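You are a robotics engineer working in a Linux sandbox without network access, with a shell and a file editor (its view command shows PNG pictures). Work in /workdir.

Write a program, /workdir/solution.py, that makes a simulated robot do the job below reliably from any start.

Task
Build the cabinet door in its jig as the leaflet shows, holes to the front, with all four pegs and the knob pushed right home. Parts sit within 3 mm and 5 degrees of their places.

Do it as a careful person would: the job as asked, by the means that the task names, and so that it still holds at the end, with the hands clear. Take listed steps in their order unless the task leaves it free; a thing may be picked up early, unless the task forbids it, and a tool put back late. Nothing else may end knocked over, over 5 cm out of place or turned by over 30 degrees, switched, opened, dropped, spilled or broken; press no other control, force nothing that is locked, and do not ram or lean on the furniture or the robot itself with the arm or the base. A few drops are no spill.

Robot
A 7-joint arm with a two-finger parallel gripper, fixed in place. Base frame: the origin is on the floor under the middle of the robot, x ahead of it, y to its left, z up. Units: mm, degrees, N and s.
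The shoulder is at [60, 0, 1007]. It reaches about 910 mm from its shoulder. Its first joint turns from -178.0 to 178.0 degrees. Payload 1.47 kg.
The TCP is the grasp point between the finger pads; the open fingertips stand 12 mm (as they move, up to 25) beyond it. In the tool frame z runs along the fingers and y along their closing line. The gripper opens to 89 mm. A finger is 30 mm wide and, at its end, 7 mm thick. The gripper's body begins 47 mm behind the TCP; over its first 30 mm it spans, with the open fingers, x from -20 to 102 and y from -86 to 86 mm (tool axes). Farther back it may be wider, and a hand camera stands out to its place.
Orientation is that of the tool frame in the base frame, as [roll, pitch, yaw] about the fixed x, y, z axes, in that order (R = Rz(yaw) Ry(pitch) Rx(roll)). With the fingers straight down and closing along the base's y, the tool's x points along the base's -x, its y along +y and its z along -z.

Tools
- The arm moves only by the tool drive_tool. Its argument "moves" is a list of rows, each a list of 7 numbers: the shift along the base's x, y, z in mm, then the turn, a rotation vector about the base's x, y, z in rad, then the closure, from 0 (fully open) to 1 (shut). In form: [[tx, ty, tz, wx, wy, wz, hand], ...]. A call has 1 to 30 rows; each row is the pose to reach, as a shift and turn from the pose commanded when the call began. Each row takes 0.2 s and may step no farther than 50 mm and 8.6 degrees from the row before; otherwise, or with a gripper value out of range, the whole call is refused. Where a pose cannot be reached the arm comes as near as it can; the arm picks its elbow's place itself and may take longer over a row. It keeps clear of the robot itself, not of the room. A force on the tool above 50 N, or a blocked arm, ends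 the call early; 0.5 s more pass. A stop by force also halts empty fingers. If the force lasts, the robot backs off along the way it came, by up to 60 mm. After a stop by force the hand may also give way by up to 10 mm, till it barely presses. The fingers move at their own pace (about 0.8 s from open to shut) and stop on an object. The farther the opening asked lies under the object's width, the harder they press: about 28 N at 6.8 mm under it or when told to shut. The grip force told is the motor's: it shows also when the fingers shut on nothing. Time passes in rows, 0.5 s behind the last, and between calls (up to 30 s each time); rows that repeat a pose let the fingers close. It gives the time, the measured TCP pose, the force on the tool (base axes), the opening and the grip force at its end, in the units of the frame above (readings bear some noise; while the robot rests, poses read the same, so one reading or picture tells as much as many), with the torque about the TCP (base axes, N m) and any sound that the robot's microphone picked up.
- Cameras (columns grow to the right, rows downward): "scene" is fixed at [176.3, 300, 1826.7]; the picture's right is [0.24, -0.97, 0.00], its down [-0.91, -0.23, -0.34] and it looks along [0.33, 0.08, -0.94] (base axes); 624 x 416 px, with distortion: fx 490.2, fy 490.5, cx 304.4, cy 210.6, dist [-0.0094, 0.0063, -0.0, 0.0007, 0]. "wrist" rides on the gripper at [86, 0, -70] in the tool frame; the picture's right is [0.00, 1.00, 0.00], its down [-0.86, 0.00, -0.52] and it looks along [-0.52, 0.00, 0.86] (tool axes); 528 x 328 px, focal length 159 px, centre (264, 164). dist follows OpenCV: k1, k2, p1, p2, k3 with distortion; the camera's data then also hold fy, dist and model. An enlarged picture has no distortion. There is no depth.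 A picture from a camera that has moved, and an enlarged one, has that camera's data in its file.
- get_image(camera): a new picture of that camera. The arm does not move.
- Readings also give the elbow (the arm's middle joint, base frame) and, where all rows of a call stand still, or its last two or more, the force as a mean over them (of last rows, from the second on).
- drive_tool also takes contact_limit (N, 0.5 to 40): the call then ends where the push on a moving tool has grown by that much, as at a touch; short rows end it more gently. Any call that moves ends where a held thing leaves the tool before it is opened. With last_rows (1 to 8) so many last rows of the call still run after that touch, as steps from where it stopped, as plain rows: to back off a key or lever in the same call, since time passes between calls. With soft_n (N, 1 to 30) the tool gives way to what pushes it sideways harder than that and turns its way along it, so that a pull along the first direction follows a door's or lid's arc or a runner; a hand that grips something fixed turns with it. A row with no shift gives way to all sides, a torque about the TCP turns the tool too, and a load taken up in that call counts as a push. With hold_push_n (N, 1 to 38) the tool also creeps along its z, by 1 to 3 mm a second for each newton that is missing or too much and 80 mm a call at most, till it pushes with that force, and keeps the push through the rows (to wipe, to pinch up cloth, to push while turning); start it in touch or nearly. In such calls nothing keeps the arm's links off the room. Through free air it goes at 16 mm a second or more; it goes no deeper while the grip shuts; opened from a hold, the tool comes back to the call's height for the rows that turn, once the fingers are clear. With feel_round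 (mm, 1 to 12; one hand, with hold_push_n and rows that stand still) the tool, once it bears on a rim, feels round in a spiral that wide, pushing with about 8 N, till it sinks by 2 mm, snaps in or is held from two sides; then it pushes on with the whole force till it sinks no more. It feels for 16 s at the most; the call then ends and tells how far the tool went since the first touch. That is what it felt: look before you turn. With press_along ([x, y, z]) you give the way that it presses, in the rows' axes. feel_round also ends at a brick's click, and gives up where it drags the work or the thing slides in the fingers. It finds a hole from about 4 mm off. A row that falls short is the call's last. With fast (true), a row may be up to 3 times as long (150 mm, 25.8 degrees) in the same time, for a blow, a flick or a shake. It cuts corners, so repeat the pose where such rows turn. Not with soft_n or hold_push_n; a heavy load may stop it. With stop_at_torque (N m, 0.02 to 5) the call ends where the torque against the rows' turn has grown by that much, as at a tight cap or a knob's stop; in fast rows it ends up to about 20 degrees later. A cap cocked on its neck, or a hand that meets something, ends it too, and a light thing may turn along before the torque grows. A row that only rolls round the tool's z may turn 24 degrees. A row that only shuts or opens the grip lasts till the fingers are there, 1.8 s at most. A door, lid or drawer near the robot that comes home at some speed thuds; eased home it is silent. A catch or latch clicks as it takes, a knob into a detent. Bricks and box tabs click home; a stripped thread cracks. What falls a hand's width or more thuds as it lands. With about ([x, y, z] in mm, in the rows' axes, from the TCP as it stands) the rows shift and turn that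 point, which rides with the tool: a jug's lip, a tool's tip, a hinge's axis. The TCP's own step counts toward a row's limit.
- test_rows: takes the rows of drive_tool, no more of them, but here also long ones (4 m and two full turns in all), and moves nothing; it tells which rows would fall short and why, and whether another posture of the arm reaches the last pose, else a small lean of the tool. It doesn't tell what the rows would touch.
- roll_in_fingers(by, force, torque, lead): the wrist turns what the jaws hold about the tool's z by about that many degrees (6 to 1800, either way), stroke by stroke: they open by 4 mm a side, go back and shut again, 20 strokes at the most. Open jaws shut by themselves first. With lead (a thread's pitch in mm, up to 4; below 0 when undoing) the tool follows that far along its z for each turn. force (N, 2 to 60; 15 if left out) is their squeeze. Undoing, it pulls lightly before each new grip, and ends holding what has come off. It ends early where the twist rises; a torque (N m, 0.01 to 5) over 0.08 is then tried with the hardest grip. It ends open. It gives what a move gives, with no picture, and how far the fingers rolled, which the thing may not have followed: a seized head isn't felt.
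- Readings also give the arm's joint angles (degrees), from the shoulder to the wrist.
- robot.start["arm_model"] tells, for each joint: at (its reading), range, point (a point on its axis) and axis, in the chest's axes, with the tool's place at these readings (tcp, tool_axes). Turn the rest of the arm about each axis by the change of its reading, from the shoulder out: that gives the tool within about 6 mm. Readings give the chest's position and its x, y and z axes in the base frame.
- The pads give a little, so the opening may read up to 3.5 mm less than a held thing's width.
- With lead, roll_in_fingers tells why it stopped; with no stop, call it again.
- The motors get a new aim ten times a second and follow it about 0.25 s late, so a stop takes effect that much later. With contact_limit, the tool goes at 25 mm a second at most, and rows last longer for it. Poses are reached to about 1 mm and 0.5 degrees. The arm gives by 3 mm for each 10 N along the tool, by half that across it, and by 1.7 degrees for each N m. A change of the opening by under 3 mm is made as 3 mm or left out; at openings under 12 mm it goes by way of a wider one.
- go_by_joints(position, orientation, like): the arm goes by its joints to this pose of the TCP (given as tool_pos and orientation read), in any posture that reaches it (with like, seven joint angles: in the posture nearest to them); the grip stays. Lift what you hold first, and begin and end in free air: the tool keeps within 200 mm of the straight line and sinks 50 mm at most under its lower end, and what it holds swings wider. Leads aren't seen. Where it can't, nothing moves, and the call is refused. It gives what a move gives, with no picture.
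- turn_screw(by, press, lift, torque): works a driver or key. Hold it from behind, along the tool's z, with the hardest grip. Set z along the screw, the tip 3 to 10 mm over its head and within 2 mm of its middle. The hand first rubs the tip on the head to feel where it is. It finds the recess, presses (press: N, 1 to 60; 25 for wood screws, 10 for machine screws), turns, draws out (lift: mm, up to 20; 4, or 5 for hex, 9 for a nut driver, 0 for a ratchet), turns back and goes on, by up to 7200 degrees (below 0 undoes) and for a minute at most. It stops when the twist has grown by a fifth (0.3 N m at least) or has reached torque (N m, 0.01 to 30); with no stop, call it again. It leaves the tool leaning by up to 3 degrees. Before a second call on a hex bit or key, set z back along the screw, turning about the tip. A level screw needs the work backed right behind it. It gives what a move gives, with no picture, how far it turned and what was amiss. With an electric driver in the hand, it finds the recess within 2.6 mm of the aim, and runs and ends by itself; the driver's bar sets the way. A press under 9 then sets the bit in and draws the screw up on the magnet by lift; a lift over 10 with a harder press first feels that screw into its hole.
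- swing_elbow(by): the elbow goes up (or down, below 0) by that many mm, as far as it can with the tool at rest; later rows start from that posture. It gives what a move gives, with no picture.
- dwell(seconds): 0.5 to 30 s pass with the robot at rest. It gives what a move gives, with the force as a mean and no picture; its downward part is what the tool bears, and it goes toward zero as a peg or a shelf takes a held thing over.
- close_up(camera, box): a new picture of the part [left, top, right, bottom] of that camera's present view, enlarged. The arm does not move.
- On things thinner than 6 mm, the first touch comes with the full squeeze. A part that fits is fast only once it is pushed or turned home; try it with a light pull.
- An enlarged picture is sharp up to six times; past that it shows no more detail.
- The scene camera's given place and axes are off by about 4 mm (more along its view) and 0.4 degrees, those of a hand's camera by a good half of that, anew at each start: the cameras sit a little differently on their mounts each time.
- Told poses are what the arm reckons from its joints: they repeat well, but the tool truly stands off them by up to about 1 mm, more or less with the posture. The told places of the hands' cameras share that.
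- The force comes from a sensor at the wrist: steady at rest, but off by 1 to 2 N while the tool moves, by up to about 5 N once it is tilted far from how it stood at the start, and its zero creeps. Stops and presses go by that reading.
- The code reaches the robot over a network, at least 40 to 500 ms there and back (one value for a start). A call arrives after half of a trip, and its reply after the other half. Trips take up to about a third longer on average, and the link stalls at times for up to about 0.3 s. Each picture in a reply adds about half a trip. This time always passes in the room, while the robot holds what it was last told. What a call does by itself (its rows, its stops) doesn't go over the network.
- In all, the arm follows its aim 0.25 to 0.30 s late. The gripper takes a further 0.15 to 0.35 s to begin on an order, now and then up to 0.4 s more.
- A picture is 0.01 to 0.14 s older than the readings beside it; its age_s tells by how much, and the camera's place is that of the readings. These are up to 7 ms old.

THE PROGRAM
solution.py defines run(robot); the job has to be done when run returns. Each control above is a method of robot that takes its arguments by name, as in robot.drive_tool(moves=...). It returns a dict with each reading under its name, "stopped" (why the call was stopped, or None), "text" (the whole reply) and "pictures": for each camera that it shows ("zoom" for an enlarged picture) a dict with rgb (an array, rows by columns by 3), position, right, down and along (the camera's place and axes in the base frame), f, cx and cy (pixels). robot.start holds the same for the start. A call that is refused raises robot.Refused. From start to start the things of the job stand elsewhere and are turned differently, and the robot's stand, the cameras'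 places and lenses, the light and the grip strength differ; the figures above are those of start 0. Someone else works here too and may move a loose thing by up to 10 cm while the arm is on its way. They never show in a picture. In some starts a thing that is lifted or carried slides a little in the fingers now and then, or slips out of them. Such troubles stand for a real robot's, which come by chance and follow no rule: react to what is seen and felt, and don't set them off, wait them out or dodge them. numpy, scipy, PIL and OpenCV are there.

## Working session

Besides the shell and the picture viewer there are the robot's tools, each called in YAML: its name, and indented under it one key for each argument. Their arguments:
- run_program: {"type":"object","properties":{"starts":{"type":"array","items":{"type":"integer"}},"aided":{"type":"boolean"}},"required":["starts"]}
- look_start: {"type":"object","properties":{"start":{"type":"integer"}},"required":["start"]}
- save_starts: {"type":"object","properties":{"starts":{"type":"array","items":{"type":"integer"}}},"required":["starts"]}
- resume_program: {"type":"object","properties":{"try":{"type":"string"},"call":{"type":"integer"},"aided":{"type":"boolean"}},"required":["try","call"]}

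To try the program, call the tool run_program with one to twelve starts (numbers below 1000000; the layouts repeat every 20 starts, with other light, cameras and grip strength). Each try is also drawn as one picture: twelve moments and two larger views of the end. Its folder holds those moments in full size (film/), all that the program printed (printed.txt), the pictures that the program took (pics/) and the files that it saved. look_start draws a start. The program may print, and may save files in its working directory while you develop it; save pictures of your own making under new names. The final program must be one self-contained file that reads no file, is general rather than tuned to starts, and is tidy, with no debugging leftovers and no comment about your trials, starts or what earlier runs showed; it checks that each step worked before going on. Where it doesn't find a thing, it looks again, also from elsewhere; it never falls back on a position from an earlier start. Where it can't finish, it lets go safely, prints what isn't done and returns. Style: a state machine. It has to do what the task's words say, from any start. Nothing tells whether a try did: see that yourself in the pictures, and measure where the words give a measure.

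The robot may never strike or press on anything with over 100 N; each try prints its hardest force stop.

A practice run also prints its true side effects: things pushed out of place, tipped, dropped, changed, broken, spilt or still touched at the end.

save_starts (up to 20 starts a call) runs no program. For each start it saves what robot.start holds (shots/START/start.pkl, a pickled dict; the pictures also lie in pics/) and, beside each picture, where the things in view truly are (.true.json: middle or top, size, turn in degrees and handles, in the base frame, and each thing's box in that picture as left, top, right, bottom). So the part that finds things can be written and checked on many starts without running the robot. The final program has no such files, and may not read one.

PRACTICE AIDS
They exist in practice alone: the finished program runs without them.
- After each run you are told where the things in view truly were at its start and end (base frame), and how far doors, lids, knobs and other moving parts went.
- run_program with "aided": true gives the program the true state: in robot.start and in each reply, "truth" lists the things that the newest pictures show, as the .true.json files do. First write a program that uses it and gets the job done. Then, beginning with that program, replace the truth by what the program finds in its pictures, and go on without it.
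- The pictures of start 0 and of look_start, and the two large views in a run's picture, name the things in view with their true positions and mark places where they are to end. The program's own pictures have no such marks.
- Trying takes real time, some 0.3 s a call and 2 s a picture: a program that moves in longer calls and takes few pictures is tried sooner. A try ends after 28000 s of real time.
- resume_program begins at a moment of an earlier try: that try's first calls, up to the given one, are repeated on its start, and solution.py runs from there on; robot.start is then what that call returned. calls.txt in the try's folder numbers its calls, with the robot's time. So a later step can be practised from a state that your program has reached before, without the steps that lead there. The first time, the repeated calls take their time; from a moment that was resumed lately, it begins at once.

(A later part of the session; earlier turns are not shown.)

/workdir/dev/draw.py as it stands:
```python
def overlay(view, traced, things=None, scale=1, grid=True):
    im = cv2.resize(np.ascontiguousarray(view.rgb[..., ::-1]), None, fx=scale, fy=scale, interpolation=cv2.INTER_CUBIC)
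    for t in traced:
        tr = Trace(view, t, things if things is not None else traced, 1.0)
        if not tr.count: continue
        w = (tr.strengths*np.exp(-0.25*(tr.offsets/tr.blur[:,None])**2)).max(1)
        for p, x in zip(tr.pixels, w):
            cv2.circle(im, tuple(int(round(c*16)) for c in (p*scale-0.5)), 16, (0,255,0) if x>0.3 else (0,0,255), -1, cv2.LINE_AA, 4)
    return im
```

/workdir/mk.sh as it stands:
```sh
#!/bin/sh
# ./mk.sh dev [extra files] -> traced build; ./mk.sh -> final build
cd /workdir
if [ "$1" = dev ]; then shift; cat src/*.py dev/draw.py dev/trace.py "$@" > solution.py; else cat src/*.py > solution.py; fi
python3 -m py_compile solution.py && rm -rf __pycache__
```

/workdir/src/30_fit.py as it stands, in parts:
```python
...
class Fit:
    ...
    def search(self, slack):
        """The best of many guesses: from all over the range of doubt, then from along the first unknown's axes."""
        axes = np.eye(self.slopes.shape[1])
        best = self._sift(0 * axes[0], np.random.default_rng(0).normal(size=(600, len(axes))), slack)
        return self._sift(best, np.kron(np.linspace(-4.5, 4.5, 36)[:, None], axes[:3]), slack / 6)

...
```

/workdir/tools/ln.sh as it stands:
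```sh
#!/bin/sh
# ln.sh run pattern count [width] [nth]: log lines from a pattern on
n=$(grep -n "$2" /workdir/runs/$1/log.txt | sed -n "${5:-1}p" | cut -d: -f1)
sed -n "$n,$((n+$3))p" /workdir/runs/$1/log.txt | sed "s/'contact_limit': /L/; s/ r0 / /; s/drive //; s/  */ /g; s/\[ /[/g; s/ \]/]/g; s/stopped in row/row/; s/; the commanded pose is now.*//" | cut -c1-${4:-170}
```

run_program:
  starts: [280,281,282,283,284,285,286,287,288]

```text
start 280: the program ran to its end; ended at 809 s after 430 calls; force stops 0; side effects: none; picture: runs/035_start280/film.png
truly, at the start (base frame, mm): hinge stile middle [404.0, 416.0, 762.0], turned -43.0 degrees; knob stile middle [344.0, 390.0, 762.0], turned -48.0 degrees; end rail middle [212.0, 559.0, 829.0], turned -45.0 degrees; middle rail middle [269.0, 615.0, 829.0], turned -45.0 degrees; end rail middle [325.0, 672.0, 829.0], turned 135.0 degrees; door panel middle [636.0, 269.0, 808.0], turned -45.0 degrees; door panel middle [686.0, 318.0, 808.0], turned -45.0 degrees; square peg middle [527.0, 244.0, 766.0], turned -45.0 degrees; square peg middle [550.0, 215.0, 766.0], turned -43.0 degrees; square peg middle [583.0, 187.0, 766.0], turned -45.0 degrees; square peg middle [607.0, 159.0, 766.0], turned -42.0 degrees; wooden knob middle [649.0, 122.0, 772.0], turned -45.0 degrees
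truly, at the end (base frame, mm): hinge stile middle [484.0, 484.0, 802.0], turned -45.0 degrees; knob stile middle [483.0, 485.0, 957.0], turned -45.0 degrees; end rail middle [393.0, 575.0, 880.0], turned -45.0 degrees; middle rail middle [483.0, 485.0, 880.0], turned -45.0 degrees; end rail middle [574.0, 395.0, 880.0], turned 135.0 degrees; door panel middle [438.0, 530.0, 879.0], turned 135.0 degrees; door panel middle [528.0, 440.0, 879.0], turned -45.0 degrees; square peg middle [385.0, 568.0, 950.0], turned -45.0 degrees; square peg middle [386.0, 567.0, 810.0], turned -45.0 degrees; square peg middle [566.0, 388.0, 950.0], turned -45.0 degrees; square peg middle [566.0, 387.0, 810.0], turned -45.0 degrees; wooden knob middle [520.0, 423.0, 961.0], turned -28.0 degrees
The door is built.

start 281: the program ran to its end; ended at 710 s after 444 calls; force stops 0; side effects: none; picture: runs/035_start281/film.png
truly, at the start (base frame, mm): hinge stile middle [439.0, 244.0, 762.0], turned -46.0 degrees; knob stile middle [407.0, 179.0, 762.0], turned -46.0 degrees; end rail middle [247.0, 382.0, 829.0], turned -45.0 degrees; middle rail middle [304.0, 438.0, 829.0], turned -45.0 degrees; end rail middle [361.0, 495.0, 829.0], turned 135.0 degrees; door panel middle [672.0, 92.0, 808.0], turned -45.0 degrees; door panel middle [721.0, 142.0, 808.0], turned -45.0 degrees; square peg middle [561.0, 69.0, 766.0], turned -40.0 degrees; square peg middle [590.0, 39.0, 766.0], turned -45.0 degrees; square peg middle [619.0, 11.0, 766.0], turned -45.0 degrees; square peg middle [647.0, -18.0, 766.0], turned -45.0 degrees; wooden knob middle [739.0, -82.0, 760.0], turned -42.0 degrees
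truly, at the end (base frame, mm): hinge stile middle [520.0, 307.0, 802.0], turned -45.0 degrees; knob stile middle [520.0, 307.0, 957.0], turned -45.0 degrees; end rail middle [430.0, 397.0, 880.0], turned -45.0 degrees; middle rail middle [520.0, 307.0, 880.0], turned -45.0 degrees; end rail middle [610.0, 216.0, 880.0], turned 135.0 degrees; door panel middle [474.0, 352.0, 879.0], turned -45.0 degrees; door panel middle [565.0, 261.0, 879.0], turned -45.0 degrees; square peg middle [602.0, 209.0, 810.0], turned -46.0 degrees; square peg middle [422.0, 389.0, 810.0], turned 135.0 degrees; square peg middle [603.0, 209.0, 950.0], turned -45.0 degrees; square peg middle [422.0, 389.0, 950.0], turned -45.0 degrees; wooden knob middle [556.0, 244.0, 961.0], turned -45.0 degrees
The door is built.

start 282: the program ran to its end; ended at 798 s after 494 calls; force stops 0; side effects: none; picture: runs/035_start282/film.png
truly, at the start (base frame, mm): hinge stile middle [379.0, 268.0, 762.0], turned -47.0 degrees; knob stile middle [296.0, 252.0, 762.0], turned -46.0 degrees; end rail middle [141.0, 417.0, 829.0], turned -45.0 degrees; middle rail middle [198.0, 474.0, 829.0], turned -45.0 degrees; end rail middle [254.0, 530.0, 829.0], turned 135.0 degrees; door panel middle [566.0, 127.0, 808.0], turned -45.0 degrees; door panel middle [615.0, 177.0, 808.0], turned -45.0 degrees; square peg middle [462.0, 100.0, 766.0], turned -52.0 degrees; square peg middle [489.0, 69.0, 766.0], turned -40.0 degrees; square peg middle [517.0, 37.0, 766.0], turned -40.0 degrees; square peg middle [541.0, 23.0, 766.0], turned -47.0 degrees; wooden knob middle [614.0, -63.0, 760.0], turned -64.0 degrees
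truly, at the end (base frame, mm): hinge stile middle [413.0, 343.0, 802.0], turned -45.0 degrees; knob stile middle [413.0, 344.0, 957.0], turned -45.0 degrees; end rail middle [323.0, 433.0, 880.0], turned -45.0 degrees; middle rail middle [413.0, 344.0, 880.0], turned -45.0 degrees; end rail middle [503.0, 253.0, 880.0], turned 135.0 degrees; door panel middle [368.0, 388.0, 879.0], turned -45.0 degrees; door panel middle [458.0, 298.0, 879.0], turned -45.0 degrees; square peg middle [496.0, 246.0, 950.0], turned -134.0 degrees; square peg middle [315.0, 426.0, 950.0], turned -44.0 degrees; square peg middle [495.0, 246.0, 810.0], turned -45.0 degrees; square peg middle [315.0, 426.0, 810.0], turned 135.0 degrees; wooden knob middle [450.0, 281.0, 961.0], turned -45.0 degrees
carry: the part has left the fingers
The door is built.

start 283: the program ran to its end; ended at 648 s after 447 calls; force stops 0; side effects: none; picture: runs/035_start283/film.png
truly, at the start (base frame, mm): hinge stile middle [433.0, 281.0, 762.0], turned -42.0 degrees; knob stile middle [371.0, 244.0, 762.0], turned -45.0 degrees; end rail middle [212.0, 417.0, 829.0], turned -45.0 degrees; middle rail middle [269.0, 474.0, 829.0], turned -45.0 degrees; end rail middle [325.0, 530.0, 829.0], turned 135.0 degrees; door panel middle [636.0, 127.0, 808.0], turned -45.0 degrees; door panel middle [686.0, 177.0, 808.0], turned -45.0 degrees; square peg middle [526.0, 104.0, 766.0], turned -39.0 degrees; square peg middle [566.0, 61.0, 766.0], turned -46.0 degrees; square peg middle [583.0, 46.0, 766.0], turned -45.0 degrees; square peg middle [612.0, 18.0, 766.0], turned -45.0 degrees; wooden knob middle [649.0, -20.0, 772.0], turned -45.0 degrees
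truly, at the end (base frame, mm): hinge stile middle [484.0, 343.0, 802.0], turned -45.0 degrees; knob stile middle [484.0, 343.0, 957.0], turned -45.0 degrees; end rail middle [394.0, 433.0, 880.0], turned -45.0 degrees; middle rail middle [484.0, 343.0, 880.0], turned -45.0 degrees; end rail middle [575.0, 252.0, 880.0], turned 135.0 degrees; door panel middle [439.0, 387.0, 879.0], turned -45.0 degrees; door panel middle [530.0, 297.0, 879.0], turned -45.0 degrees; square peg middle [567.0, 245.0, 810.0], turned -45.0 degrees; square peg middle [387.0, 425.0, 950.0], turned -45.0 degrees; square peg middle [567.0, 245.0, 950.0], turned -45.0 degrees; square peg middle [386.0, 425.0, 810.0], turned 135.0 degrees; wooden knob middle [521.0, 281.0, 961.0], turned 135.0 degrees
The door is built.

start 284: the program ran to its end; ended at 742 s after 427 calls; force stops 0; side effects: none; picture: runs/035_start284/film.png
truly, at the start (base frame, mm): hinge stile middle [505.0, 274.0, 762.0], turned -40.0 degrees; knob stile middle [440.0, 229.0, 762.0], turned -44.0 degrees; end rail middle [283.0, 417.0, 829.0], turned -45.0 degrees; middle rail middle [339.0, 474.0, 829.0], turned -45.0 degrees; end rail middle [396.0, 530.0, 829.0], turned 135.0 degrees; door panel middle [707.0, 127.0, 808.0], turned -45.0 degrees; door panel middle [757.0, 177.0, 808.0], turned -45.0 degrees; square peg middle [604.0, 103.0, 766.0], turned -47.0 degrees; square peg middle [634.0, 72.0, 766.0], turned -46.0 degrees; square peg middle [659.0, 43.0, 766.0], turned -48.0 degrees; square peg middle [681.0, 12.0, 766.0], turned -44.0 degrees; wooden knob middle [720.0, -20.0, 772.0], turned -45.0 degrees
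truly, at the end (base frame, mm): hinge stile middle [554.0, 343.0, 802.0], turned -45.0 degrees; knob stile middle [555.0, 343.0, 957.0], turned -45.0 degrees; end rail middle [465.0, 433.0, 880.0], turned -45.0 degrees; middle rail middle [555.0, 343.0, 880.0], turned -45.0 degrees; end rail middle [645.0, 253.0, 880.0], turned 135.0 degrees; door panel middle [509.0, 388.0, 879.0], turned -45.0 degrees; door panel middle [600.0, 298.0, 879.0], turned -45.0 degrees; square peg middle [638.0, 246.0, 950.0], turned -45.0 degrees; square peg middle [457.0, 425.0, 950.0], turned -45.0 degrees; square peg middle [637.0, 245.0, 810.0], turned -45.0 degrees; square peg middle [457.0, 426.0, 810.0], turned -45.0 degrees; wooden knob middle [592.0, 281.0, 961.0], turned 135.0 degrees
The door is built.

start 285: the program ran to its end; ended at 634 s after 436 calls; force stops 0; side effects: none; picture: runs/035_start285/film.png
truly, at the start (base frame, mm): hinge stile middle [355.0, 280.0, 762.0], turned -51.0 degrees; knob stile middle [304.0, 226.0, 762.0], turned -44.0 degrees; end rail middle [141.0, 417.0, 829.0], turned -45.0 degrees; middle rail middle [198.0, 474.0, 829.0], turned -45.0 degrees; end rail middle [254.0, 530.0, 829.0], turned 135.0 degrees; door panel middle [566.0, 127.0, 808.0], turned -45.0 degrees; door panel middle [615.0, 177.0, 808.0], turned -45.0 degrees; square peg middle [456.0, 103.0, 766.0], turned -45.0 degrees; square peg middle [489.0, 69.0, 766.0], turned -47.0 degrees; square peg middle [510.0, 46.0, 766.0], turned -46.0 degrees; square peg middle [549.0, 14.0, 766.0], turned -43.0 degrees; wooden knob middle [612.0, -81.0, 751.0], turned 140.0 degrees
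truly, at the end (base frame, mm): hinge stile middle [414.0, 342.0, 802.0], turned -45.0 degrees; knob stile middle [414.0, 343.0, 957.0], turned -45.0 degrees; end rail middle [324.0, 432.0, 880.0], turned -45.0 degrees; middle rail middle [414.0, 342.0, 880.0], turned -45.0 degrees; end rail middle [504.0, 252.0, 880.0], turned 135.0 degrees; door panel middle [369.0, 387.0, 879.0], turned -45.0 degrees; door panel middle [458.0, 298.0, 879.0], turned -45.0 degrees; square peg middle [316.0, 425.0, 950.0], turned -45.0 degrees; square peg middle [496.0, 245.0, 950.0], turned -45.0 degrees; square peg middle [497.0, 244.0, 810.0], turned -45.0 degrees; square peg middle [316.0, 425.0, 810.0], turned 135.0 degrees; wooden knob middle [450.0, 280.0, 961.0], turned -45.0 degrees
The door is built.

start 286: the program ran to its end; ended at 956 s after 504 calls; force stops 0; side effects: none; picture: runs/035_start286/film.png
truly, at the start (base frame, mm): hinge stile middle [328.0, 322.0, 762.0], turned -43.0 degrees; knob stile middle [258.0, 271.0, 762.0], turned -58.0 degrees; end rail middle [106.0, 453.0, 829.0], turned -45.0 degrees; middle rail middle [163.0, 509.0, 829.0], turned -45.0 degrees; end rail middle [219.0, 566.0, 829.0], turned 135.0 degrees; door panel middle [530.0, 163.0, 808.0], turned -45.0 degrees; door panel middle [580.0, 212.0, 808.0], turned -45.0 degrees; square peg middle [428.0, 136.0, 766.0], turned -53.0 degrees; square peg middle [452.0, 104.0, 766.0], turned -44.0 degrees; square peg middle [488.0, 75.0, 766.0], turned -44.0 degrees; square peg middle [506.0, 53.0, 766.0], turned -45.0 degrees; wooden knob middle [538.0, -22.0, 751.0], turned -176.0 degrees
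truly, at the end (base frame, mm): hinge stile middle [378.0, 378.0, 802.0], turned -45.0 degrees; knob stile middle [379.0, 377.0, 957.0], turned -45.0 degrees; end rail middle [288.0, 468.0, 880.0], turned -45.0 degrees; middle rail middle [379.0, 377.0, 880.0], turned -45.0 degrees; end rail middle [469.0, 287.0, 880.0], turned 135.0 degrees; door panel middle [334.0, 422.0, 879.0], turned -45.0 degrees; door panel middle [424.0, 332.0, 879.0], turned -45.0 degrees; square peg middle [462.0, 280.0, 950.0], turned -45.0 degrees; square peg middle [280.0, 460.0, 810.0], turned 135.0 degrees; square peg middle [281.0, 460.0, 950.0], turned 135.0 degrees; square peg middle [461.0, 280.0, 810.0], turned -45.0 degrees; wooden knob middle [416.0, 315.0, 961.0], turned 135.0 degrees
carry: the part has left the fingers
The door is built.

start 287: the program ran to its end; ended at 617 s after 410 calls; force stops 0; side effects: none; picture: runs/035_start287/film.png
truly, at the start (base frame, mm): hinge stile middle [414.0, 295.0, 762.0], turned -43.0 degrees; knob stile middle [356.0, 277.0, 762.0], turned -42.0 degrees; end rail middle [177.0, 453.0, 829.0], turned -45.0 degrees; middle rail middle [233.0, 509.0, 829.0], turned -45.0 degrees; end rail middle [290.0, 566.0, 829.0], turned 135.0 degrees; door panel middle [601.0, 163.0, 808.0], turned -45.0 degrees; door panel middle [650.0, 212.0, 808.0], turned -45.0 degrees; square peg middle [501.0, 129.0, 766.0], turned -41.0 degrees; square peg middle [521.0, 108.0, 766.0], turned -41.0 degrees; square peg middle [548.0, 81.0, 766.0], turned -45.0 degrees; square peg middle [576.0, 53.0, 766.0], turned -45.0 degrees; wooden knob middle [680.0, -44.0, 751.0], turned 29.0 degrees
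truly, at the end (base frame, mm): hinge stile middle [448.0, 378.0, 802.0], turned -45.0 degrees; knob stile middle [449.0, 378.0, 957.0], turned -45.0 degrees; end rail middle [358.0, 469.0, 880.0], turned -45.0 degrees; middle rail middle [448.0, 378.0, 880.0], turned -45.0 degrees; end rail middle [539.0, 288.0, 880.0], turned 135.0 degrees; door panel middle [403.0, 423.0, 879.0], turned -45.0 degrees; door panel middle [493.0, 333.0, 879.0], turned -45.0 degrees; square peg middle [532.0, 281.0, 950.0], turned -45.0 degrees; square peg middle [351.0, 461.0, 950.0], turned -44.0 degrees; square peg middle [531.0, 280.0, 810.0], turned -45.0 degrees; square peg middle [351.0, 461.0, 810.0], turned 135.0 degrees; wooden knob middle [485.0, 316.0, 961.0], turned 135.0 degrees
The door is built.

start 288: the program ran to its end; ended at 644 s after 439 calls; force stops 0; side effects: none; picture: runs/035_start288/film.png
truly, at the start (base frame, mm): hinge stile middle [380.0, 312.0, 762.0], turned -53.0 degrees; knob stile middle [320.0, 278.0, 762.0], turned -42.0 degrees; end rail middle [177.0, 453.0, 829.0], turned -45.0 degrees; middle rail middle [233.0, 509.0, 829.0], turned -45.0 degrees; end rail middle [290.0, 566.0, 829.0], turned 135.0 degrees; door panel middle [601.0, 163.0, 808.0], turned -45.0 degrees; door panel middle [650.0, 212.0, 808.0], turned -45.0 degrees; square peg middle [489.0, 145.0, 766.0], turned -46.0 degrees; square peg middle [508.0, 124.0, 766.0], turned -49.0 degrees; square peg middle [541.0, 91.0, 766.0], turned -41.0 degrees; square peg middle [576.0, 53.0, 766.0], turned -45.0 degrees; wooden knob middle [614.0, 16.0, 772.0], turned -45.0 degrees
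truly, at the end (base frame, mm): hinge stile middle [448.0, 378.0, 802.0], turned -45.0 degrees; knob stile middle [449.0, 379.0, 957.0], turned -45.0 degrees; end rail middle [358.0, 469.0, 880.0], turned -45.0 degrees; middle rail middle [448.0, 379.0, 880.0], turned -45.0 degrees; end rail middle [538.0, 289.0, 880.0], turned 135.0 degrees; door panel middle [403.0, 423.0, 879.0], turned -45.0 degrees; door panel middle [493.0, 333.0, 879.0], turned -45.0 degrees; square peg middle [532.0, 281.0, 950.0], turned -45.0 degrees; square peg middle [351.0, 462.0, 950.0], turned 135.0 degrees; square peg middle [350.0, 461.0, 810.0], turned 135.0 degrees; square peg middle [531.0, 281.0, 810.0], turned -44.0 degrees; wooden knob middle [485.0, 317.0, 961.0], turned -45.0 degrees
The door is built.
```

```bash
cd /workdir; cp -r src v/src_035; cp solution.py v/solution_035.py; ls runs/035_start282 runs/035_start282/film; cat tools/verdict.py
```

```text
runs/035_start282:
calls.txt
film
film.png
pics
printed.txt
solution.py

runs/035_start282/film:
00_0s.png
01_26s.png
02_80s.png
03_103s.png
04_148s.png
05_185s.png
06_261s.png
07_331s.png
08_457s.png
09_566s.png
10_737s.png
11_798s.png
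# verdict.py RUN... : last true places of the parts against their seats (aided runs)
import sys; __name__='x'; A_=sys.argv[1:]
exec(open('/workdir/tools/stock.py').read())
E={}
for run in A_:
    R=record(run); m=[t for c in R[1:30] for t in c[2].get('truth') or [] if t['name']=='middle rail'][0]; Y_=turn(Z,round(m['yaw']/45)*45)
    J=shift(*(np.array(m['centre'])-apply(Y_,[-245,-60,89])))@Y_
    u,v,_=J[:3,3]@Y_[:3,:3]; J=Y_@shift(round(u/50)*50,685+round((v-685)/50)*50,740)
    T=[t for c in R[-4:] for t in c[2].get('truth') or [] if t['name'] in TN]; out=[]
    for st in leaflet():
        e=min([apply(inv(J),t['centre'])-st.seat[:3,3] for t in T if TN[t['name']] is st.kind.shape] or [np.full(3,99.)],key=np.linalg.norm)
        E.setdefault(st.name,[]).append(e); out.append('%.1f'%np.linalg.norm(e) if np.linalg.norm(e)<2.2 else '%s%s'%(st.name,e.round(1)))
    print(run,'worst',max(out,key=lambda o:(len(o),o)),[o for o in out if len(o)>3][1:] or '')
if len(A_)>15:
    for k,e in E.items(): print(k,np.mean(e,0),np.std(e,0),np.abs(e).max(0))
```

View /workdir/runs/035_start282/film.png

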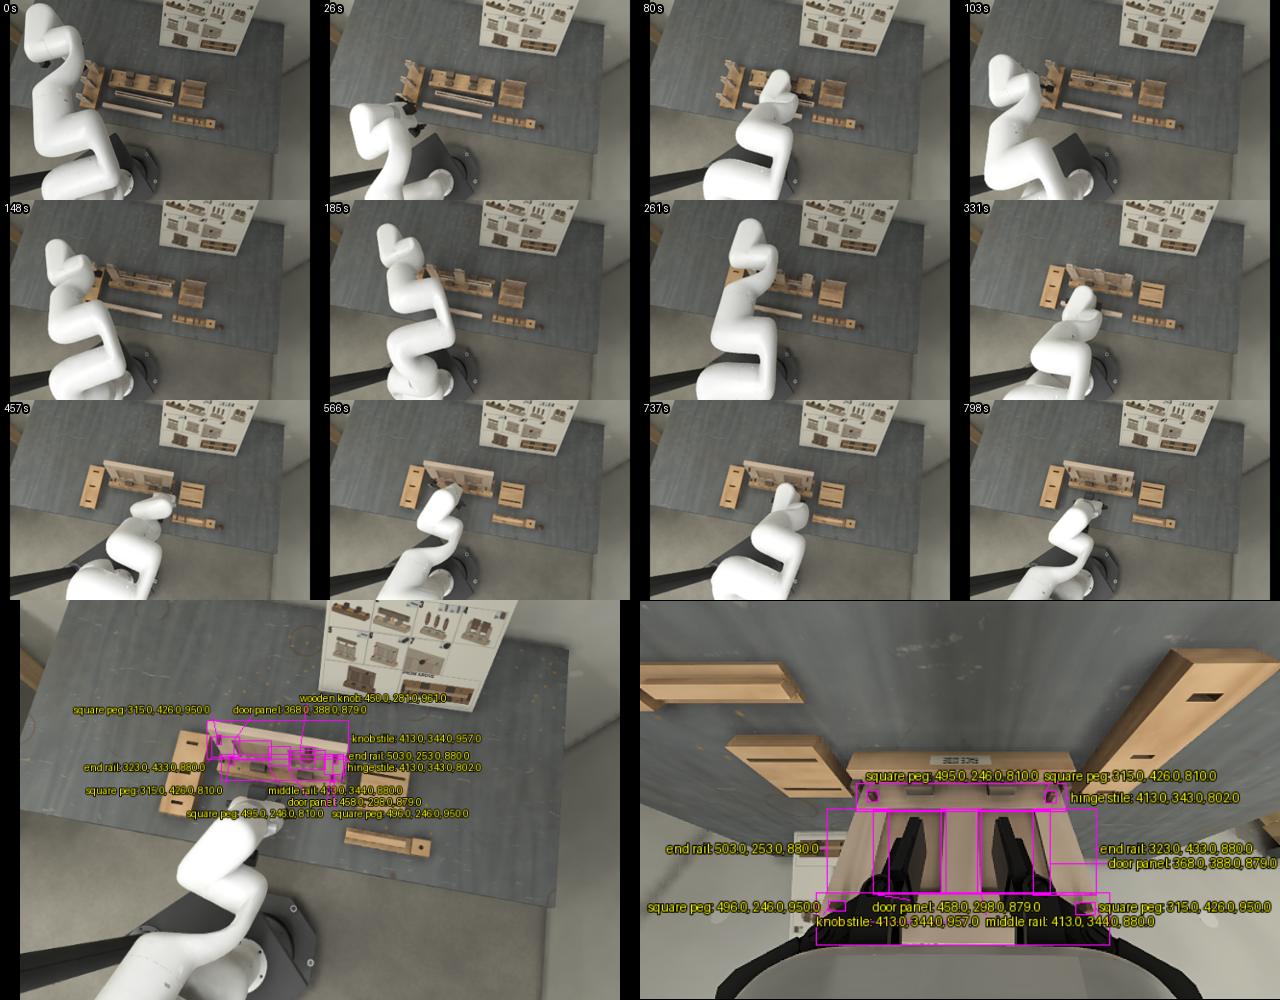

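```bash
cd /workdir; ./mk.sh dev; df -h . | tail -1; du -sh runs
```

```text
/dev/vda        252G   15G   67G  18% /
11G	runs
```

run_program:
  starts: [289,290,291,292,293,294,295,296,297]
  aided: true

```text
start 289: the program ran to its end; ended at 652 s after 439 calls; force stops 0; side effects: none; picture: runs/036_start289/film.png
truly, at the start (base frame, mm): hinge stile middle [388.0, 302.0, 762.0], turned -46.0 degrees; knob stile middle [394.0, 234.0, 762.0], turned -45.0 degrees; end rail middle [212.0, 417.0, 829.0], turned -45.0 degrees; middle rail middle [269.0, 474.0, 829.0], turned -45.0 degrees; end rail middle [325.0, 530.0, 829.0], turned 135.0 degrees; door panel middle [636.0, 127.0, 808.0], turned -45.0 degrees; door panel middle [686.0, 177.0, 808.0], turned -45.0 degrees; square peg middle [525.0, 110.0, 766.0], turned -67.0 degrees; square peg middle [559.0, 65.0, 766.0], turned -48.0 degrees; square peg middle [591.0, 39.0, 766.0], turned -41.0 degrees; square peg middle [612.0, 18.0, 766.0], turned -45.0 degrees; wooden knob middle [688.0, -80.0, 751.0], turned 138.0 degrees
truly, at the end (base frame, mm): hinge stile middle [484.0, 343.0, 802.0], turned -45.0 degrees; knob stile middle [484.0, 343.0, 957.0], turned -45.0 degrees; end rail middle [393.0, 434.0, 880.0], turned -45.0 degrees; middle rail middle [483.0, 343.0, 880.0], turned -45.0 degrees; end rail middle [574.0, 253.0, 880.0], turned 135.0 degrees; door panel middle [439.0, 388.0, 879.0], turned -45.0 degrees; door panel middle [529.0, 298.0, 879.0], turned -45.0 degrees; square peg middle [567.0, 246.0, 950.0], turned 135.0 degrees; square peg middle [386.0, 426.0, 810.0], turned -45.0 degrees; square peg middle [386.0, 426.0, 950.0], turned -45.0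 degrees; square peg middle [566.0, 246.0, 810.0], turned -45.0 degrees; wooden knob middle [520.0, 281.0, 961.0], turned 135.0 degrees
The door is built.

start 290: the program ran to its end; ended at 3362 s after 2286 calls; force stops 0; side effects: none; picture: runs/036_start290/film.png
truly, at the start (base frame, mm): hinge stile middle [519.0, 43.0, 762.0], turned -90.0 degrees; knob stile middle [422.0, 65.0, 762.0], turned -92.0 degrees; end rail middle [445.0, 295.0, 829.0], turned -90.0 degrees; middle rail middle [525.0, 295.0, 829.0], turned -90.0 degrees; end rail middle [605.0, 295.0, 829.0], turned 90.0 degrees; door panel middle [540.0, -210.0, 808.0], turned -90.0 degrees; door panel middle [610.0, -210.0, 808.0], turned -90.0 degrees; square peg middle [444.0, -139.0, 766.0], turned -90.0 degrees; square peg middle [447.0, -175.0, 766.0], turned -94.0 degrees; square peg middle [444.0, -211.0, 766.0], turned -99.0 degrees; square peg middle [441.0, -281.0, 766.0], turned -91.0 degrees; wooden knob middle [439.0, -394.0, 751.0], turned 8.0 degrees
truly, at the end (base frame, mm): hinge stile middle [585.0, 49.0, 802.0], turned -90.0 degrees; knob stile middle [422.0, 65.0, 762.0], turned -92.0 degrees; end rail middle [586.0, 176.0, 880.0], turned -90.0 degrees; middle rail middle [585.0, 49.0, 880.0], turned -90.0 degrees; end rail middle [585.0, -78.0, 880.0], turned 90.0 degrees; door panel middle [585.0, 112.0, 879.0], turned -90.0 degrees; door panel middle [457.0, 20.0, 772.0], turned -92.0 degrees; square peg middle [444.0, -139.0, 766.0], turned -90.0 degrees; square peg middle [447.0, -175.0, 766.0], turned -94.0 degrees; square peg middle [444.0, -211.0, 766.0], turned -99.0 degrees; square peg middle [441.0, -281.0, 766.0], turned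 -91.0 degrees; wooden knob middle [439.0, -394.0, 751.0], turned 8.0 degrees
check: the left panel does not go right home
fit: the left panel does not go in
fit: the left panel does not go in
fit: the left panel does not go in
fit: the left panel does not go in
fit: the left panel does not go in
fit: the left panel does not go in
fit: the left panel does not go in
fit: the left panel does not go in
fit: the left panel does not go in
Not done: left panel, right panel, knob stile, lower left peg, lower right peg, upper left peg, upper right peg, knob

start 291: the program ran to its end; ended at 687 s after 423 calls; force stops 0; side effects: none; picture: runs/036_start291/film.png
truly, at the start (base frame, mm): hinge stile middle [375.0, 238.0, 762.0], turned -45.0 degrees; knob stile middle [305.0, 213.0, 762.0], turned -43.0 degrees; end rail middle [177.0, 382.0, 829.0], turned -45.0 degrees; middle rail middle [233.0, 438.0, 829.0], turned -45.0 degrees; end rail middle [290.0, 495.0, 829.0], turned 135.0 degrees; door panel middle [601.0, 92.0, 808.0], turned -45.0 degrees; door panel middle [651.0, 142.0, 808.0], turned -45.0 degrees; square peg middle [491.0, 67.0, 766.0], turned -45.0 degrees; square peg middle [518.0, 43.0, 766.0], turned -54.0 degrees; square peg middle [556.0, 4.0, 766.0], turned -55.0 degrees; square peg middle [576.0, -18.0, 766.0], turned -45.0 degrees; wooden knob middle [664.0, -106.0, 751.0], turned 59.0 degrees
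truly, at the end (base frame, mm): hinge stile middle [448.0, 308.0, 802.0], turned -45.0 degrees; knob stile middle [448.0, 308.0, 957.0], turned -45.0 degrees; end rail middle [358.0, 398.0, 880.0], turned -45.0 degrees; middle rail middle [448.0, 308.0, 880.0], turned -45.0 degrees; end rail middle [538.0, 218.0, 880.0], turned 135.0 degrees; door panel middle [403.0, 353.0, 879.0], turned -45.0 degrees; door panel middle [493.0, 263.0, 879.0], turned -45.0 degrees; square peg middle [530.0, 209.0, 810.0], turned -45.0 degrees; square peg middle [531.0, 211.0, 950.0], turned -45.0 degrees; square peg middle [351.0, 390.0, 950.0], turned -45.0 degrees; square peg middle [351.0, 390.0, 810.0], turned -45.0 degrees; wooden knob middle [485.0, 246.0, 961.0], turned -45.0 degrees
The door is built.

start 292: the program ran to its end; ended at 718 s after 424 calls; force stops 0; side effects: none; picture: runs/036_start292/film.png
truly, at the start (base frame, mm): hinge stile middle [531.0, 331.0, 762.0], turned -41.0 degrees; knob stile middle [463.0, 247.0, 762.0], turned -48.0 degrees; end rail middle [318.0, 453.0, 829.0], turned -45.0 degrees; middle rail middle [375.0, 509.0, 829.0], turned -45.0 degrees; end rail middle [431.0, 566.0, 829.0], turned 135.0 degrees; door panel middle [742.0, 163.0, 808.0], turned -45.0 degrees; door panel middle [792.0, 212.0, 808.0], turned -45.0 degrees; square peg middle [630.0, 138.0, 766.0], turned -48.0 degrees; square peg middle [661.0, 110.0, 766.0], turned -45.0 degrees; square peg middle [692.0, 77.0, 766.0], turned -51.0 degrees; square peg middle [720.0, 53.0, 766.0], turned -44.0 degrees; wooden knob middle [818.0, -41.0, 751.0], turned 37.0 degrees
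truly, at the end (base frame, mm): hinge stile middle [590.0, 378.0, 802.0], turned -45.0 degrees; knob stile middle [590.0, 378.0, 957.0], turned -45.0 degrees; end rail middle [500.0, 468.0, 880.0], turned -45.0 degrees; middle rail middle [590.0, 378.0, 880.0], turned -45.0 degrees; end rail middle [681.0, 288.0, 880.0], turned 135.0 degrees; door panel middle [545.0, 423.0, 879.0], turned -45.0 degrees; door panel middle [635.0, 333.0, 879.0], turned -45.0 degrees; square peg middle [492.0, 461.0, 810.0], turned -45.0 degrees; square peg middle [673.0, 280.0, 810.0], turned -45.0 degrees; square peg middle [493.0, 461.0, 950.0], turned -45.0 degrees; square peg middle [673.0, 281.0, 950.0], turned -45.0 degrees; wooden knob middle [627.0, 316.0, 961.0], turned -45.0 degrees
fit: the right panel has slid too far in the fingers
The door is built.

start 293: the program ran to its end; ended at 720 s after 422 calls; force stops 0; side effects: none; picture: runs/036_start293/film.png
truly, at the start (base frame, mm): hinge stile middle [343.0, 344.0, 762.0], turned -43.0 degrees; knob stile middle [278.0, 289.0, 762.0], turned -50.0 degrees; end rail middle [141.0, 488.0, 829.0], turned -45.0 degrees; middle rail middle [198.0, 545.0, 829.0], turned -45.0 degrees; end rail middle [254.0, 601.0, 829.0], turned 135.0 degrees; door panel middle [566.0, 198.0, 808.0], turned -45.0 degrees; door panel middle [615.0, 248.0, 808.0], turned -45.0 degrees; square peg middle [451.0, 176.0, 766.0], turned -50.0 degrees; square peg middle [484.0, 145.0, 766.0], turned -45.0 degrees; square peg middle [507.0, 122.0, 766.0], turned -53.0 degrees; square peg middle [532.0, 103.0, 766.0], turned -47.0 degrees; wooden knob middle [612.0, -2.0, 751.0], turned -12.0 degrees
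truly, at the end (base frame, mm): hinge stile middle [413.0, 414.0, 802.0], turned -45.0 degrees; knob stile middle [413.0, 414.0, 957.0], turned -45.0 degrees; end rail middle [323.0, 504.0, 880.0], turned -45.0 degrees; middle rail middle [413.0, 414.0, 880.0], turned -45.0 degrees; end rail middle [503.0, 324.0, 880.0], turned 135.0 degrees; door panel middle [368.0, 459.0, 879.0], turned -45.0 degrees; door panel middle [458.0, 368.0, 879.0], turned -45.0 degrees; square peg middle [315.0, 497.0, 810.0], turned -45.0 degrees; square peg middle [315.0, 497.0, 950.0], turned 135.0 degrees; square peg middle [496.0, 317.0, 950.0], turned -45.0 degrees; square peg middle [496.0, 316.0, 810.0], turned -45.0 degrees; wooden knob middle [449.0, 352.0, 961.0], turned 135.0 degrees
The door is built.

start 294: the program ran to its end; ended at 720 s after 445 calls; force stops 0; side effects: none; picture: runs/036_start294/film.png
truly, at the start (base frame, mm): hinge stile middle [522.0, 332.0, 762.0], turned -40.0 degrees; knob stile middle [491.0, 266.0, 762.0], turned -42.0 degrees; end rail middle [318.0, 453.0, 829.0], turned -45.0 degrees; middle rail middle [375.0, 509.0, 829.0], turned -45.0 degrees; end rail middle [431.0, 566.0, 829.0], turned 135.0 degrees; door panel middle [742.0, 163.0, 808.0], turned -45.0 degrees; door panel middle [792.0, 212.0, 808.0], turned -45.0 degrees; square peg middle [633.0, 138.0, 766.0], turned -45.0 degrees; square peg middle [649.0, 116.0, 766.0], turned -45.0 degrees; square peg middle [689.0, 81.0, 766.0], turned -45.0 degrees; square peg middle [708.0, 61.0, 766.0], turned -45.0 degrees; wooden knob middle [788.0, -9.0, 751.0], turned 180.0 degrees
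truly, at the end (base frame, mm): hinge stile middle [590.0, 378.0, 802.0], turned -45.0 degrees; knob stile middle [590.0, 378.0, 957.0], turned -45.0 degrees; end rail middle [500.0, 468.0, 880.0], turned -45.0 degrees; middle rail middle [590.0, 378.0, 880.0], turned -45.0 degrees; end rail middle [680.0, 288.0, 880.0], turned 135.0 degrees; door panel middle [546.0, 422.0, 879.0], turned -45.0 degrees; door panel middle [635.0, 333.0, 879.0], turned -45.0 degrees; square peg middle [673.0, 280.0, 810.0], turned -45.0 degrees; square peg middle [493.0, 460.0, 810.0], turned -45.0 degrees; square peg middle [492.0, 460.0, 950.0], turned -45.0 degrees; square peg middle [673.0, 280.0, 950.0], turned -45.0 degrees; wooden knob middle [627.0, 315.0, 961.0], turned -45.0 degrees
grasp: the fingers met something
The door is built.

start 295: the program ran to its end; ended at 766 s after 431 calls; force stops 0; side effects: none; picture: runs/036_start295/film.png
truly, at the start (base frame, mm): hinge stile middle [394.0, 250.0, 762.0], turned -49.0 degrees; knob stile middle [322.0, 188.0, 762.0], turned -43.0 degrees; end rail middle [177.0, 382.0, 829.0], turned -45.0 degrees; middle rail middle [233.0, 438.0, 829.0], turned -45.0 degrees; end rail middle [290.0, 495.0, 829.0], turned 135.0 degrees; door panel middle [601.0, 92.0, 808.0], turned -45.0 degrees; door panel middle [651.0, 142.0, 808.0], turned -45.0 degrees; square peg middle [487.0, 76.0, 766.0], turned -53.0 degrees; square peg middle [511.0, 45.0, 766.0], turned -40.0 degrees; square peg middle [542.0, 16.0, 766.0], turned -40.0 degrees; square peg middle [576.0, -18.0, 766.0], turned -45.0 degrees; wooden knob middle [614.0, -55.0, 772.0], turned -45.0 degrees
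truly, at the end (base frame, mm): hinge stile middle [448.0, 307.0, 802.0], turned -45.0 degrees; knob stile middle [448.0, 308.0, 958.0], turned -45.0 degrees; end rail middle [358.0, 398.0, 880.0], turned -45.0 degrees; middle rail middle [449.0, 308.0, 880.0], turned -45.0 degrees; end rail middle [539.0, 218.0, 880.0], turned 135.0 degrees; door panel middle [403.0, 353.0, 879.0], turned -45.0 degrees; door panel middle [493.0, 263.0, 879.0], turned -45.0 degrees; square peg middle [531.0, 211.0, 950.0], turned -45.0 degrees; square peg middle [531.0, 210.0, 810.0], turned -45.0 degrees; square peg middle [351.0, 391.0, 950.0], turned -45.0 degrees; square peg middle [351.0, 390.0, 810.0], turned 135.0 degrees; wooden knob middle [485.0, 246.0, 961.0], turned -45.0 degrees
The door is built.

start 296: the program ran to its end; ended at 712 s after 413 calls; force stops 0; side effects: none; picture: runs/036_start296/film.png
truly, at the start (base frame, mm): hinge stile middle [414.0, 409.0, 762.0], turned -48.0 degrees; knob stile middle [339.0, 367.0, 762.0], turned -47.0 degrees; end rail middle [212.0, 559.0, 829.0], turned -45.0 degrees; middle rail middle [269.0, 615.0, 829.0], turned -45.0 degrees; end rail middle [325.0, 672.0, 829.0], turned 135.0 degrees; door panel middle [636.0, 269.0, 808.0], turned -45.0 degrees; door panel middle [686.0, 318.0, 808.0], turned -45.0 degrees; square peg middle [519.0, 246.0, 766.0], turned -48.0 degrees; square peg middle [543.0, 225.0, 766.0], turned -46.0 degrees; square peg middle [576.0, 194.0, 766.0], turned -41.0 degrees; square peg middle [612.0, 159.0, 766.0], turned -45.0 degrees; wooden knob middle [683.0, 85.0, 751.0], turned -176.0 degrees
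truly, at the end (base frame, mm): hinge stile middle [484.0, 484.0, 802.0], turned -45.0 degrees; knob stile middle [484.0, 485.0, 957.0], turned -45.0 degrees; end rail middle [394.0, 574.0, 880.0], turned -45.0 degrees; middle rail middle [484.0, 484.0, 880.0], turned -45.0 degrees; end rail middle [574.0, 394.0, 880.0], turned 135.0 degrees; door panel middle [438.0, 530.0, 879.0], turned 135.0 degrees; door panel middle [529.0, 439.0, 879.0], turned -45.0 degrees; square peg middle [386.0, 567.0, 810.0], turned -45.0 degrees; square peg middle [567.0, 386.0, 810.0], turned -45.0 degrees; square peg middle [567.0, 387.0, 950.0], turned -45.0 degrees; square peg middle [386.0, 567.0, 950.0], turned -44.0 degrees; wooden knob middle [521.0, 422.0, 961.0], turned -45.0 degrees
The door is built.

start 297: the program ran to its end; ended at 1140 s after 519 calls; force stops 0; side effects: none; picture: runs/036_start297/film.png
truly, at the start (base frame, mm): hinge stile middle [412.0, 446.0, 762.0], turned -50.0 degrees; knob stile middle [387.0, 372.0, 762.0], turned -52.0 degrees; end rail middle [212.0, 559.0, 829.0], turned -45.0 degrees; middle rail middle [269.0, 615.0, 829.0], turned -45.0 degrees; end rail middle [325.0, 672.0, 829.0], turned 135.0 degrees; door panel middle [636.0, 269.0, 808.0], turned -45.0 degrees; door panel middle [686.0, 318.0, 808.0], turned -45.0 degrees; square peg middle [530.0, 240.0, 766.0], turned -54.0 degrees; square peg middle [555.0, 216.0, 766.0], turned -45.0 degrees; square peg middle [583.0, 187.0, 766.0], turned -45.0 degrees; square peg middle [610.0, 160.0, 766.0], turned -60.0 degrees; wooden knob middle [660.0, 82.0, 751.0], turned -2.0 degrees
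truly, at the end (base frame, mm): hinge stile middle [484.0, 484.0, 802.0], turned -45.0 degrees; knob stile middle [484.0, 485.0, 957.0], turned -45.0 degrees; end rail middle [394.0, 575.0, 880.0], turned -45.0 degrees; middle rail middle [484.0, 484.0, 880.0], turned -45.0 degrees; end rail middle [574.0, 394.0, 880.0], turned 135.0 degrees; door panel middle [438.0, 530.0, 879.0], turned 135.0 degrees; door panel middle [529.0, 439.0, 879.0], turned -45.0 degrees; square peg middle [567.0, 387.0, 810.0], turned -45.0 degrees; square peg middle [386.0, 567.0, 810.0], turned 135.0 degrees; square peg middle [386.0, 567.0, 950.0], turned -45.0 degrees; square peg middle [567.0, 387.0, 950.0], turned -45.0 degrees; wooden knob middle [521.0, 423.0, 961.0], turned -45.0 degrees
carry: the part has left the fingers
The door is built.
```

```bash
cd /workdir; sh tools/ln.sh 036_start290 "== fit left panel" 62 150 | grep -v TRUE
```

```text
== fit left panel cpu 49 
 #144 t240 n3 [1.8 51.1 -3.8] {L6.0} -> [-61.7 1.3 329.4] F [0 0 0] gap 6.0 
 M020 sight 0.52 PANEL at [-63.2 1.3 293.1] d [-0.1 -0.2 -0.1] [-0. 0.2 -0.] ERR [-2.4 0.2 5.1] host [-1.2 -0.2 0.6 -0.3 -0. -0.1] proud 153.0
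 #148 t242 n1 [-1.6 -0.5 0.] {L6.0} -> [-63.2 0.3 328.8] F [0 0 0] gap 6.0 
 #149 t246 n21 [0. 0. -31.5] {L5.0} -> [-63. -0.1 297.8] F [0 0 0] gap 6.0 
 #150 t251 n21 [0. 0. -31.5] {L5.0} -> [-63.7 0.9 266.3] F [0 0 0] gap 6.0 
 #151 t256 n21 [0. -0. -31.5] {L5.0} -> [-63.2 0.8 234.6] F [0 0 0] gap 6.0 
 #152 t261 n21 [0. 0. -31.5] {L5.0} -> [-63.6 0.9 203.2] F [0 0 0] gap 6.0 
 #153 t265 n20 [0. 0. -30.] {L5.0} -> [-63.5 0.7 180.2] F [0 0 1] gap 6.0 row 19: touch 
== release left panel cpu 49 
 #154 t267 n1 [0. 0. 0.] -> [-63.5 0.7 180.2] F [0 0 0] gap 22.1 
 #155 t269 n5 [0.1 0.4 60.] -> [-63.2 0. 240.3] F [0 0 0] gap 22.1 
== check left panel cpu 49 
 M021 sight 0.57 PANEL at [-65.3 0.6 144.8] d [-0.4 -0.1 4.7] [0.3 -0.2 -0.] ERR [-2.5 0.5 5.8] host [0.3 -0.4 0.2 -0.2 0. -0.2] proud 5.1
== press left panel cpu 50 
 #159 t272 n1 [0. 0. 0.] -> [-63.2 0.2 240.] F [0 0 0] gap 0.0 
 #160 t273 n1 [0. 0. 25.] -> [-63.1 0.3 264.4] F [0 0 0] gap 0.0 
 #161 t276 n13 [-2.3 0.6 4.5] r90 -> [-65.7 1.6 269.4] F [0 0 0] gap 0.0 
 #162 t278 n2 [0.1 -0.5 -30.] {L6.0} -> [-65.1 1.1 239.7] F [0 0 0] gap 0.0 
 #163 t279 n1 [-0. -0. -3.] -> [-65.5 0.9 236.3] F [0 0 0] gap 0.0 
 #164 t280 n1 [0.3 0. -3.] -> [-65.3 0.9 233.2] F [0 0 0] gap 0.0 
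 #165 t281 n1 [0.2 -0. -3.] -> [-65.1 0.9 230.] F [0 0 0] gap 0.0 
 #166 t282 n1 [-0. -0. -3.] -> [-65.3 1. 228.3] F [0 0 0] gap 0.0 
 #167 t283 n1 [0.1 -0.1 -3.] -> [-65.2 0.9 225.6] F [-1 0 2] gap 0.0 
 #168 t284 n1 [-0.3 -0.1 -3.] -> [-65.3 1.6 225.5] F [-1 0 6] gap 0.0 
 #169 t284 n1 [-0.2 -0.6 -3.] -> [-65.3 1.7 225.5] F [0 0 11] gap 0.0 
 #170 t285 n1 [-0. -0.7 -3.] -> [-65.3 1.8 225.5] F [0 0 15] gap 0.0 
 #171 t286 n1 [0.3 -0.8 -3.] -> [-65.3 1.3 225.5] F [0 0 18] gap 0.0 
 #172 t287 n1 [0.2 -0.5 -2.1] -> [-65.3 1.5 225.5] F [0 0 21] gap 0.0 
 #173 t288 n1 [0.2 -0.7 -1.5] -> [-65.3 1.2 225.4] F [0 0 23] gap 0.0 
 #174 t289 n4 [-0.5 4.1 16.5] -> [-65. 1.5 225.6] F [-1 0 1] gap 0.0 
 #175 t290 n3 [-0.2 -0.5 14.1] -> [-65.1 1.3 239.6] F [0 0 0] gap 0.0 
 #176 t292 n3 [0. 0.1 30.] -> [-65.4 0.6 269.5] F [0 0 0] gap 0.0 
 #177 t294 n1 [0. 0. 0.] -> [-65.1 0.7 269.5] F [0 0 0] gap 30.0 
== check left panel cpu 50 
 M022 sight 0.72 PANEL at [-65.4 -0.1 145.1] d [-0.1 -0.6 0.4] [-0.5 -0. -0.] ERR [-2.5 -0.2 6.1] host [0.2 0.3 0.5 -0.1 -0. -0.1] proud 5.1
== press left panel cpu 52 
 #181 t297 n1 [0. 0. 0.] -> [-65.1 0.7 269.5] F [0 0 0] gap 0.0 
 #182 t298 n1 [-0.3 -0.2 0.4] -> [-65.1 0.7 269.5] F [0 0 0] gap 0.0 
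 #183 t300 n2 [-0.1 -0.1 -29.9] {L6.0} -> [-65.6 1. 239.8] F [0 0 0] gap 0.0 
 #184 t301 n1 [0. -0. -3.] -> [-65.5 1.1 237.] F [0 0 0] gap 0.0 
 #185 t302 n1 [-0.1 -0.1 -3.] -> [-66. 0.1 233.6] F [0 0 0] gap 0.0 
 #186 t303 n1 [0.3 0.7 -3.] -> [-65.5 1.4 230.7] F [0 0 0] gap 0.0 
 #187 t304 n1 [-0.1 -0.4 -3.] -> [-65.5 1.4 227.6] F [0 0 0] gap 0.0 
 #188 t305 n1 [-0.1 -0.4 -3.] -> [-66. 0.8 225.8] F [0 0 2] gap 0.0 
 #189 t305 n1 [0.2 0.1 -3.] -> [-65.9 1.3 225.6] F [0 0 5] gap 0.0 
 #190 t306 n1 [0.2 -0.4 -3.] -> [-65.9 1.3 225.6] F [0 0 9] gap 0.0 
 #191 t307 n1 [0.2 -0.4 -3.] -> [-66. 1.7 225.6] F [-1 0 13] gap 0.0 
 #192 t308 n1 [-0.1 -0.7 -3.] -> [-66.2 2.1 225.6] F [0 0 17] gap 0.0 
 #193 t309 n1 [0.4 -1.1 -3.] -> [-66.1 1.8 225.6] F [0 0 20] gap 0.0 
 #194 t310 n1 [0.2 -0.8 -3.] -> [-66.1 2.4 225.5] F [0 0 25] gap 0.0 
```

View /workdir/runs/036_start290/m022.jpg

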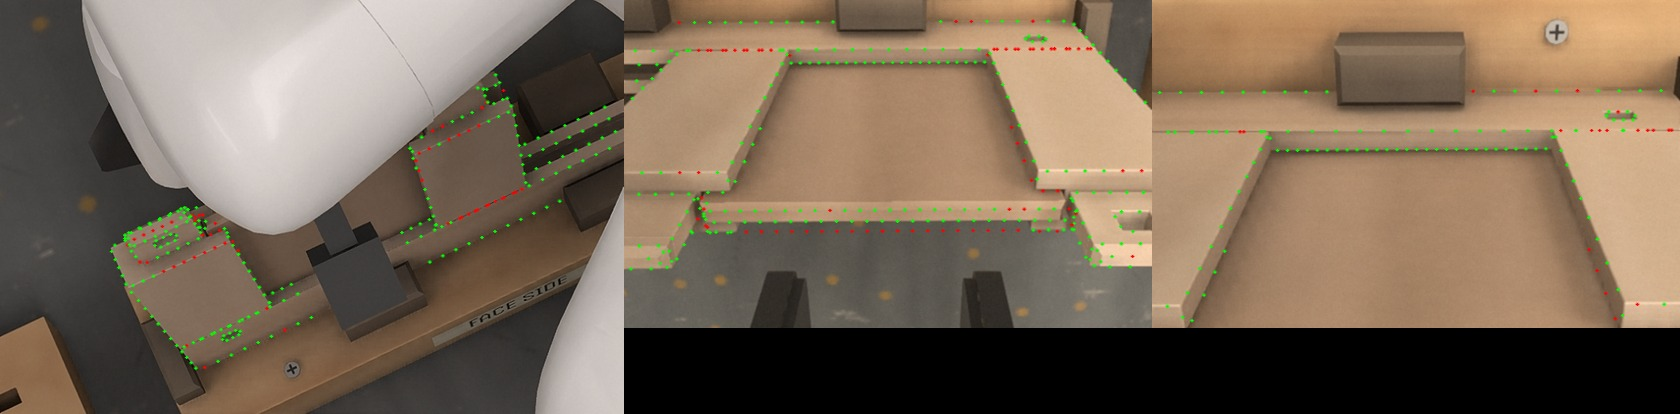

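```bash
cd /workdir; python3 - <<'E'
import glob,re,numpy as np
D={}
for f in sorted(glob.glob('runs/0[23]*/log.txt')):
    if f<'runs/027': continue
    st=''
    for l in open(f):
        if l.startswith('== '): st=l.split('cpu')[0].split()[1:]
        m=re.search(r'M(\d+) sight ([\d.]+) (\w+) at.*(?:err|ERR) \[([^\]]*)\].*proud (\S+)',l)
        if m and st[0]=='check': D.setdefault(m.group(3),[]).append((float(m.group(2)),*map(float,m.group(4).split()),float(m.group(5)),f[5:17],m.group(1)))
for k,v in D.items():
    a=np.array([x[:5] for x in v]); print(k,len(a),'share pct',np.percentile(a[:,0],[0,5,50]).round(2),'proud',np.percentile(a[:,4],[0,5,50,95,100]).round(1))
    print('   bad',[(x[5],x[6],x[1:4]) for x in v if max(map(abs,x[1:4]))>2.4][:9])
E
```

```text
HINGE_STILE 76 share pct [0.71 0.76 0.85] proud [0.  0.2 0.5 1.  1.1]
   bad []
END_RAIL 152 share pct [0.54 0.6  0.69] proud [-0.5 -0.1  0.6  1.1  1.5]
   bad []
MIDDLE_RAIL 76 share pct [0.56 0.6  0.66] proud [-0.5  0.2  0.7  1.2  1.4]
   bad []
PANEL 129 share pct [0.43 0.46 0.57] proud [-0.3 -0.1  0.5  2.6  5.1]
   bad [('027_start122', '021', (0.1, -0.6, 3.2)), ('027_start123', '021', (-0.6, -0.2, 3.1)), ('027_start123', '026', (-1.0, 0.4, 3.8)), ('028_start144', '028', (0.5, 0.0, 3.0)), ('029_start152', '023', (-1.5, -0.8, 4.4)), ('031_start222', '023', (1.5, -0.6, 3.8)), ('032_start224', '025', (0.3, -0.3, 4.3)), ('036_start290', '021', (-2.5, 0.5, 5.8)), ('036_start290', '022', (-2.5, -0.2, 6.1))]
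KNOB_STILE 57 share pct [0.74 0.81 0.86] proud [-1.  -0.8  0.   0.9  0.9]
   bad []
PEG 189 share pct [0.61 0.66 0.74] proud [-1.3 -0.9 -0.5  0.1  1.3]
   bad [('029_start155', '033', (-0.2, -2.7, -0.0)), ('034_start265', '045', (-2.7, 0.2, -0.8))]
KNOB 45 share pct [0.46 0.48 0.59] proud [0.  0.  0.2 0.8 1.1]
   bad []
```

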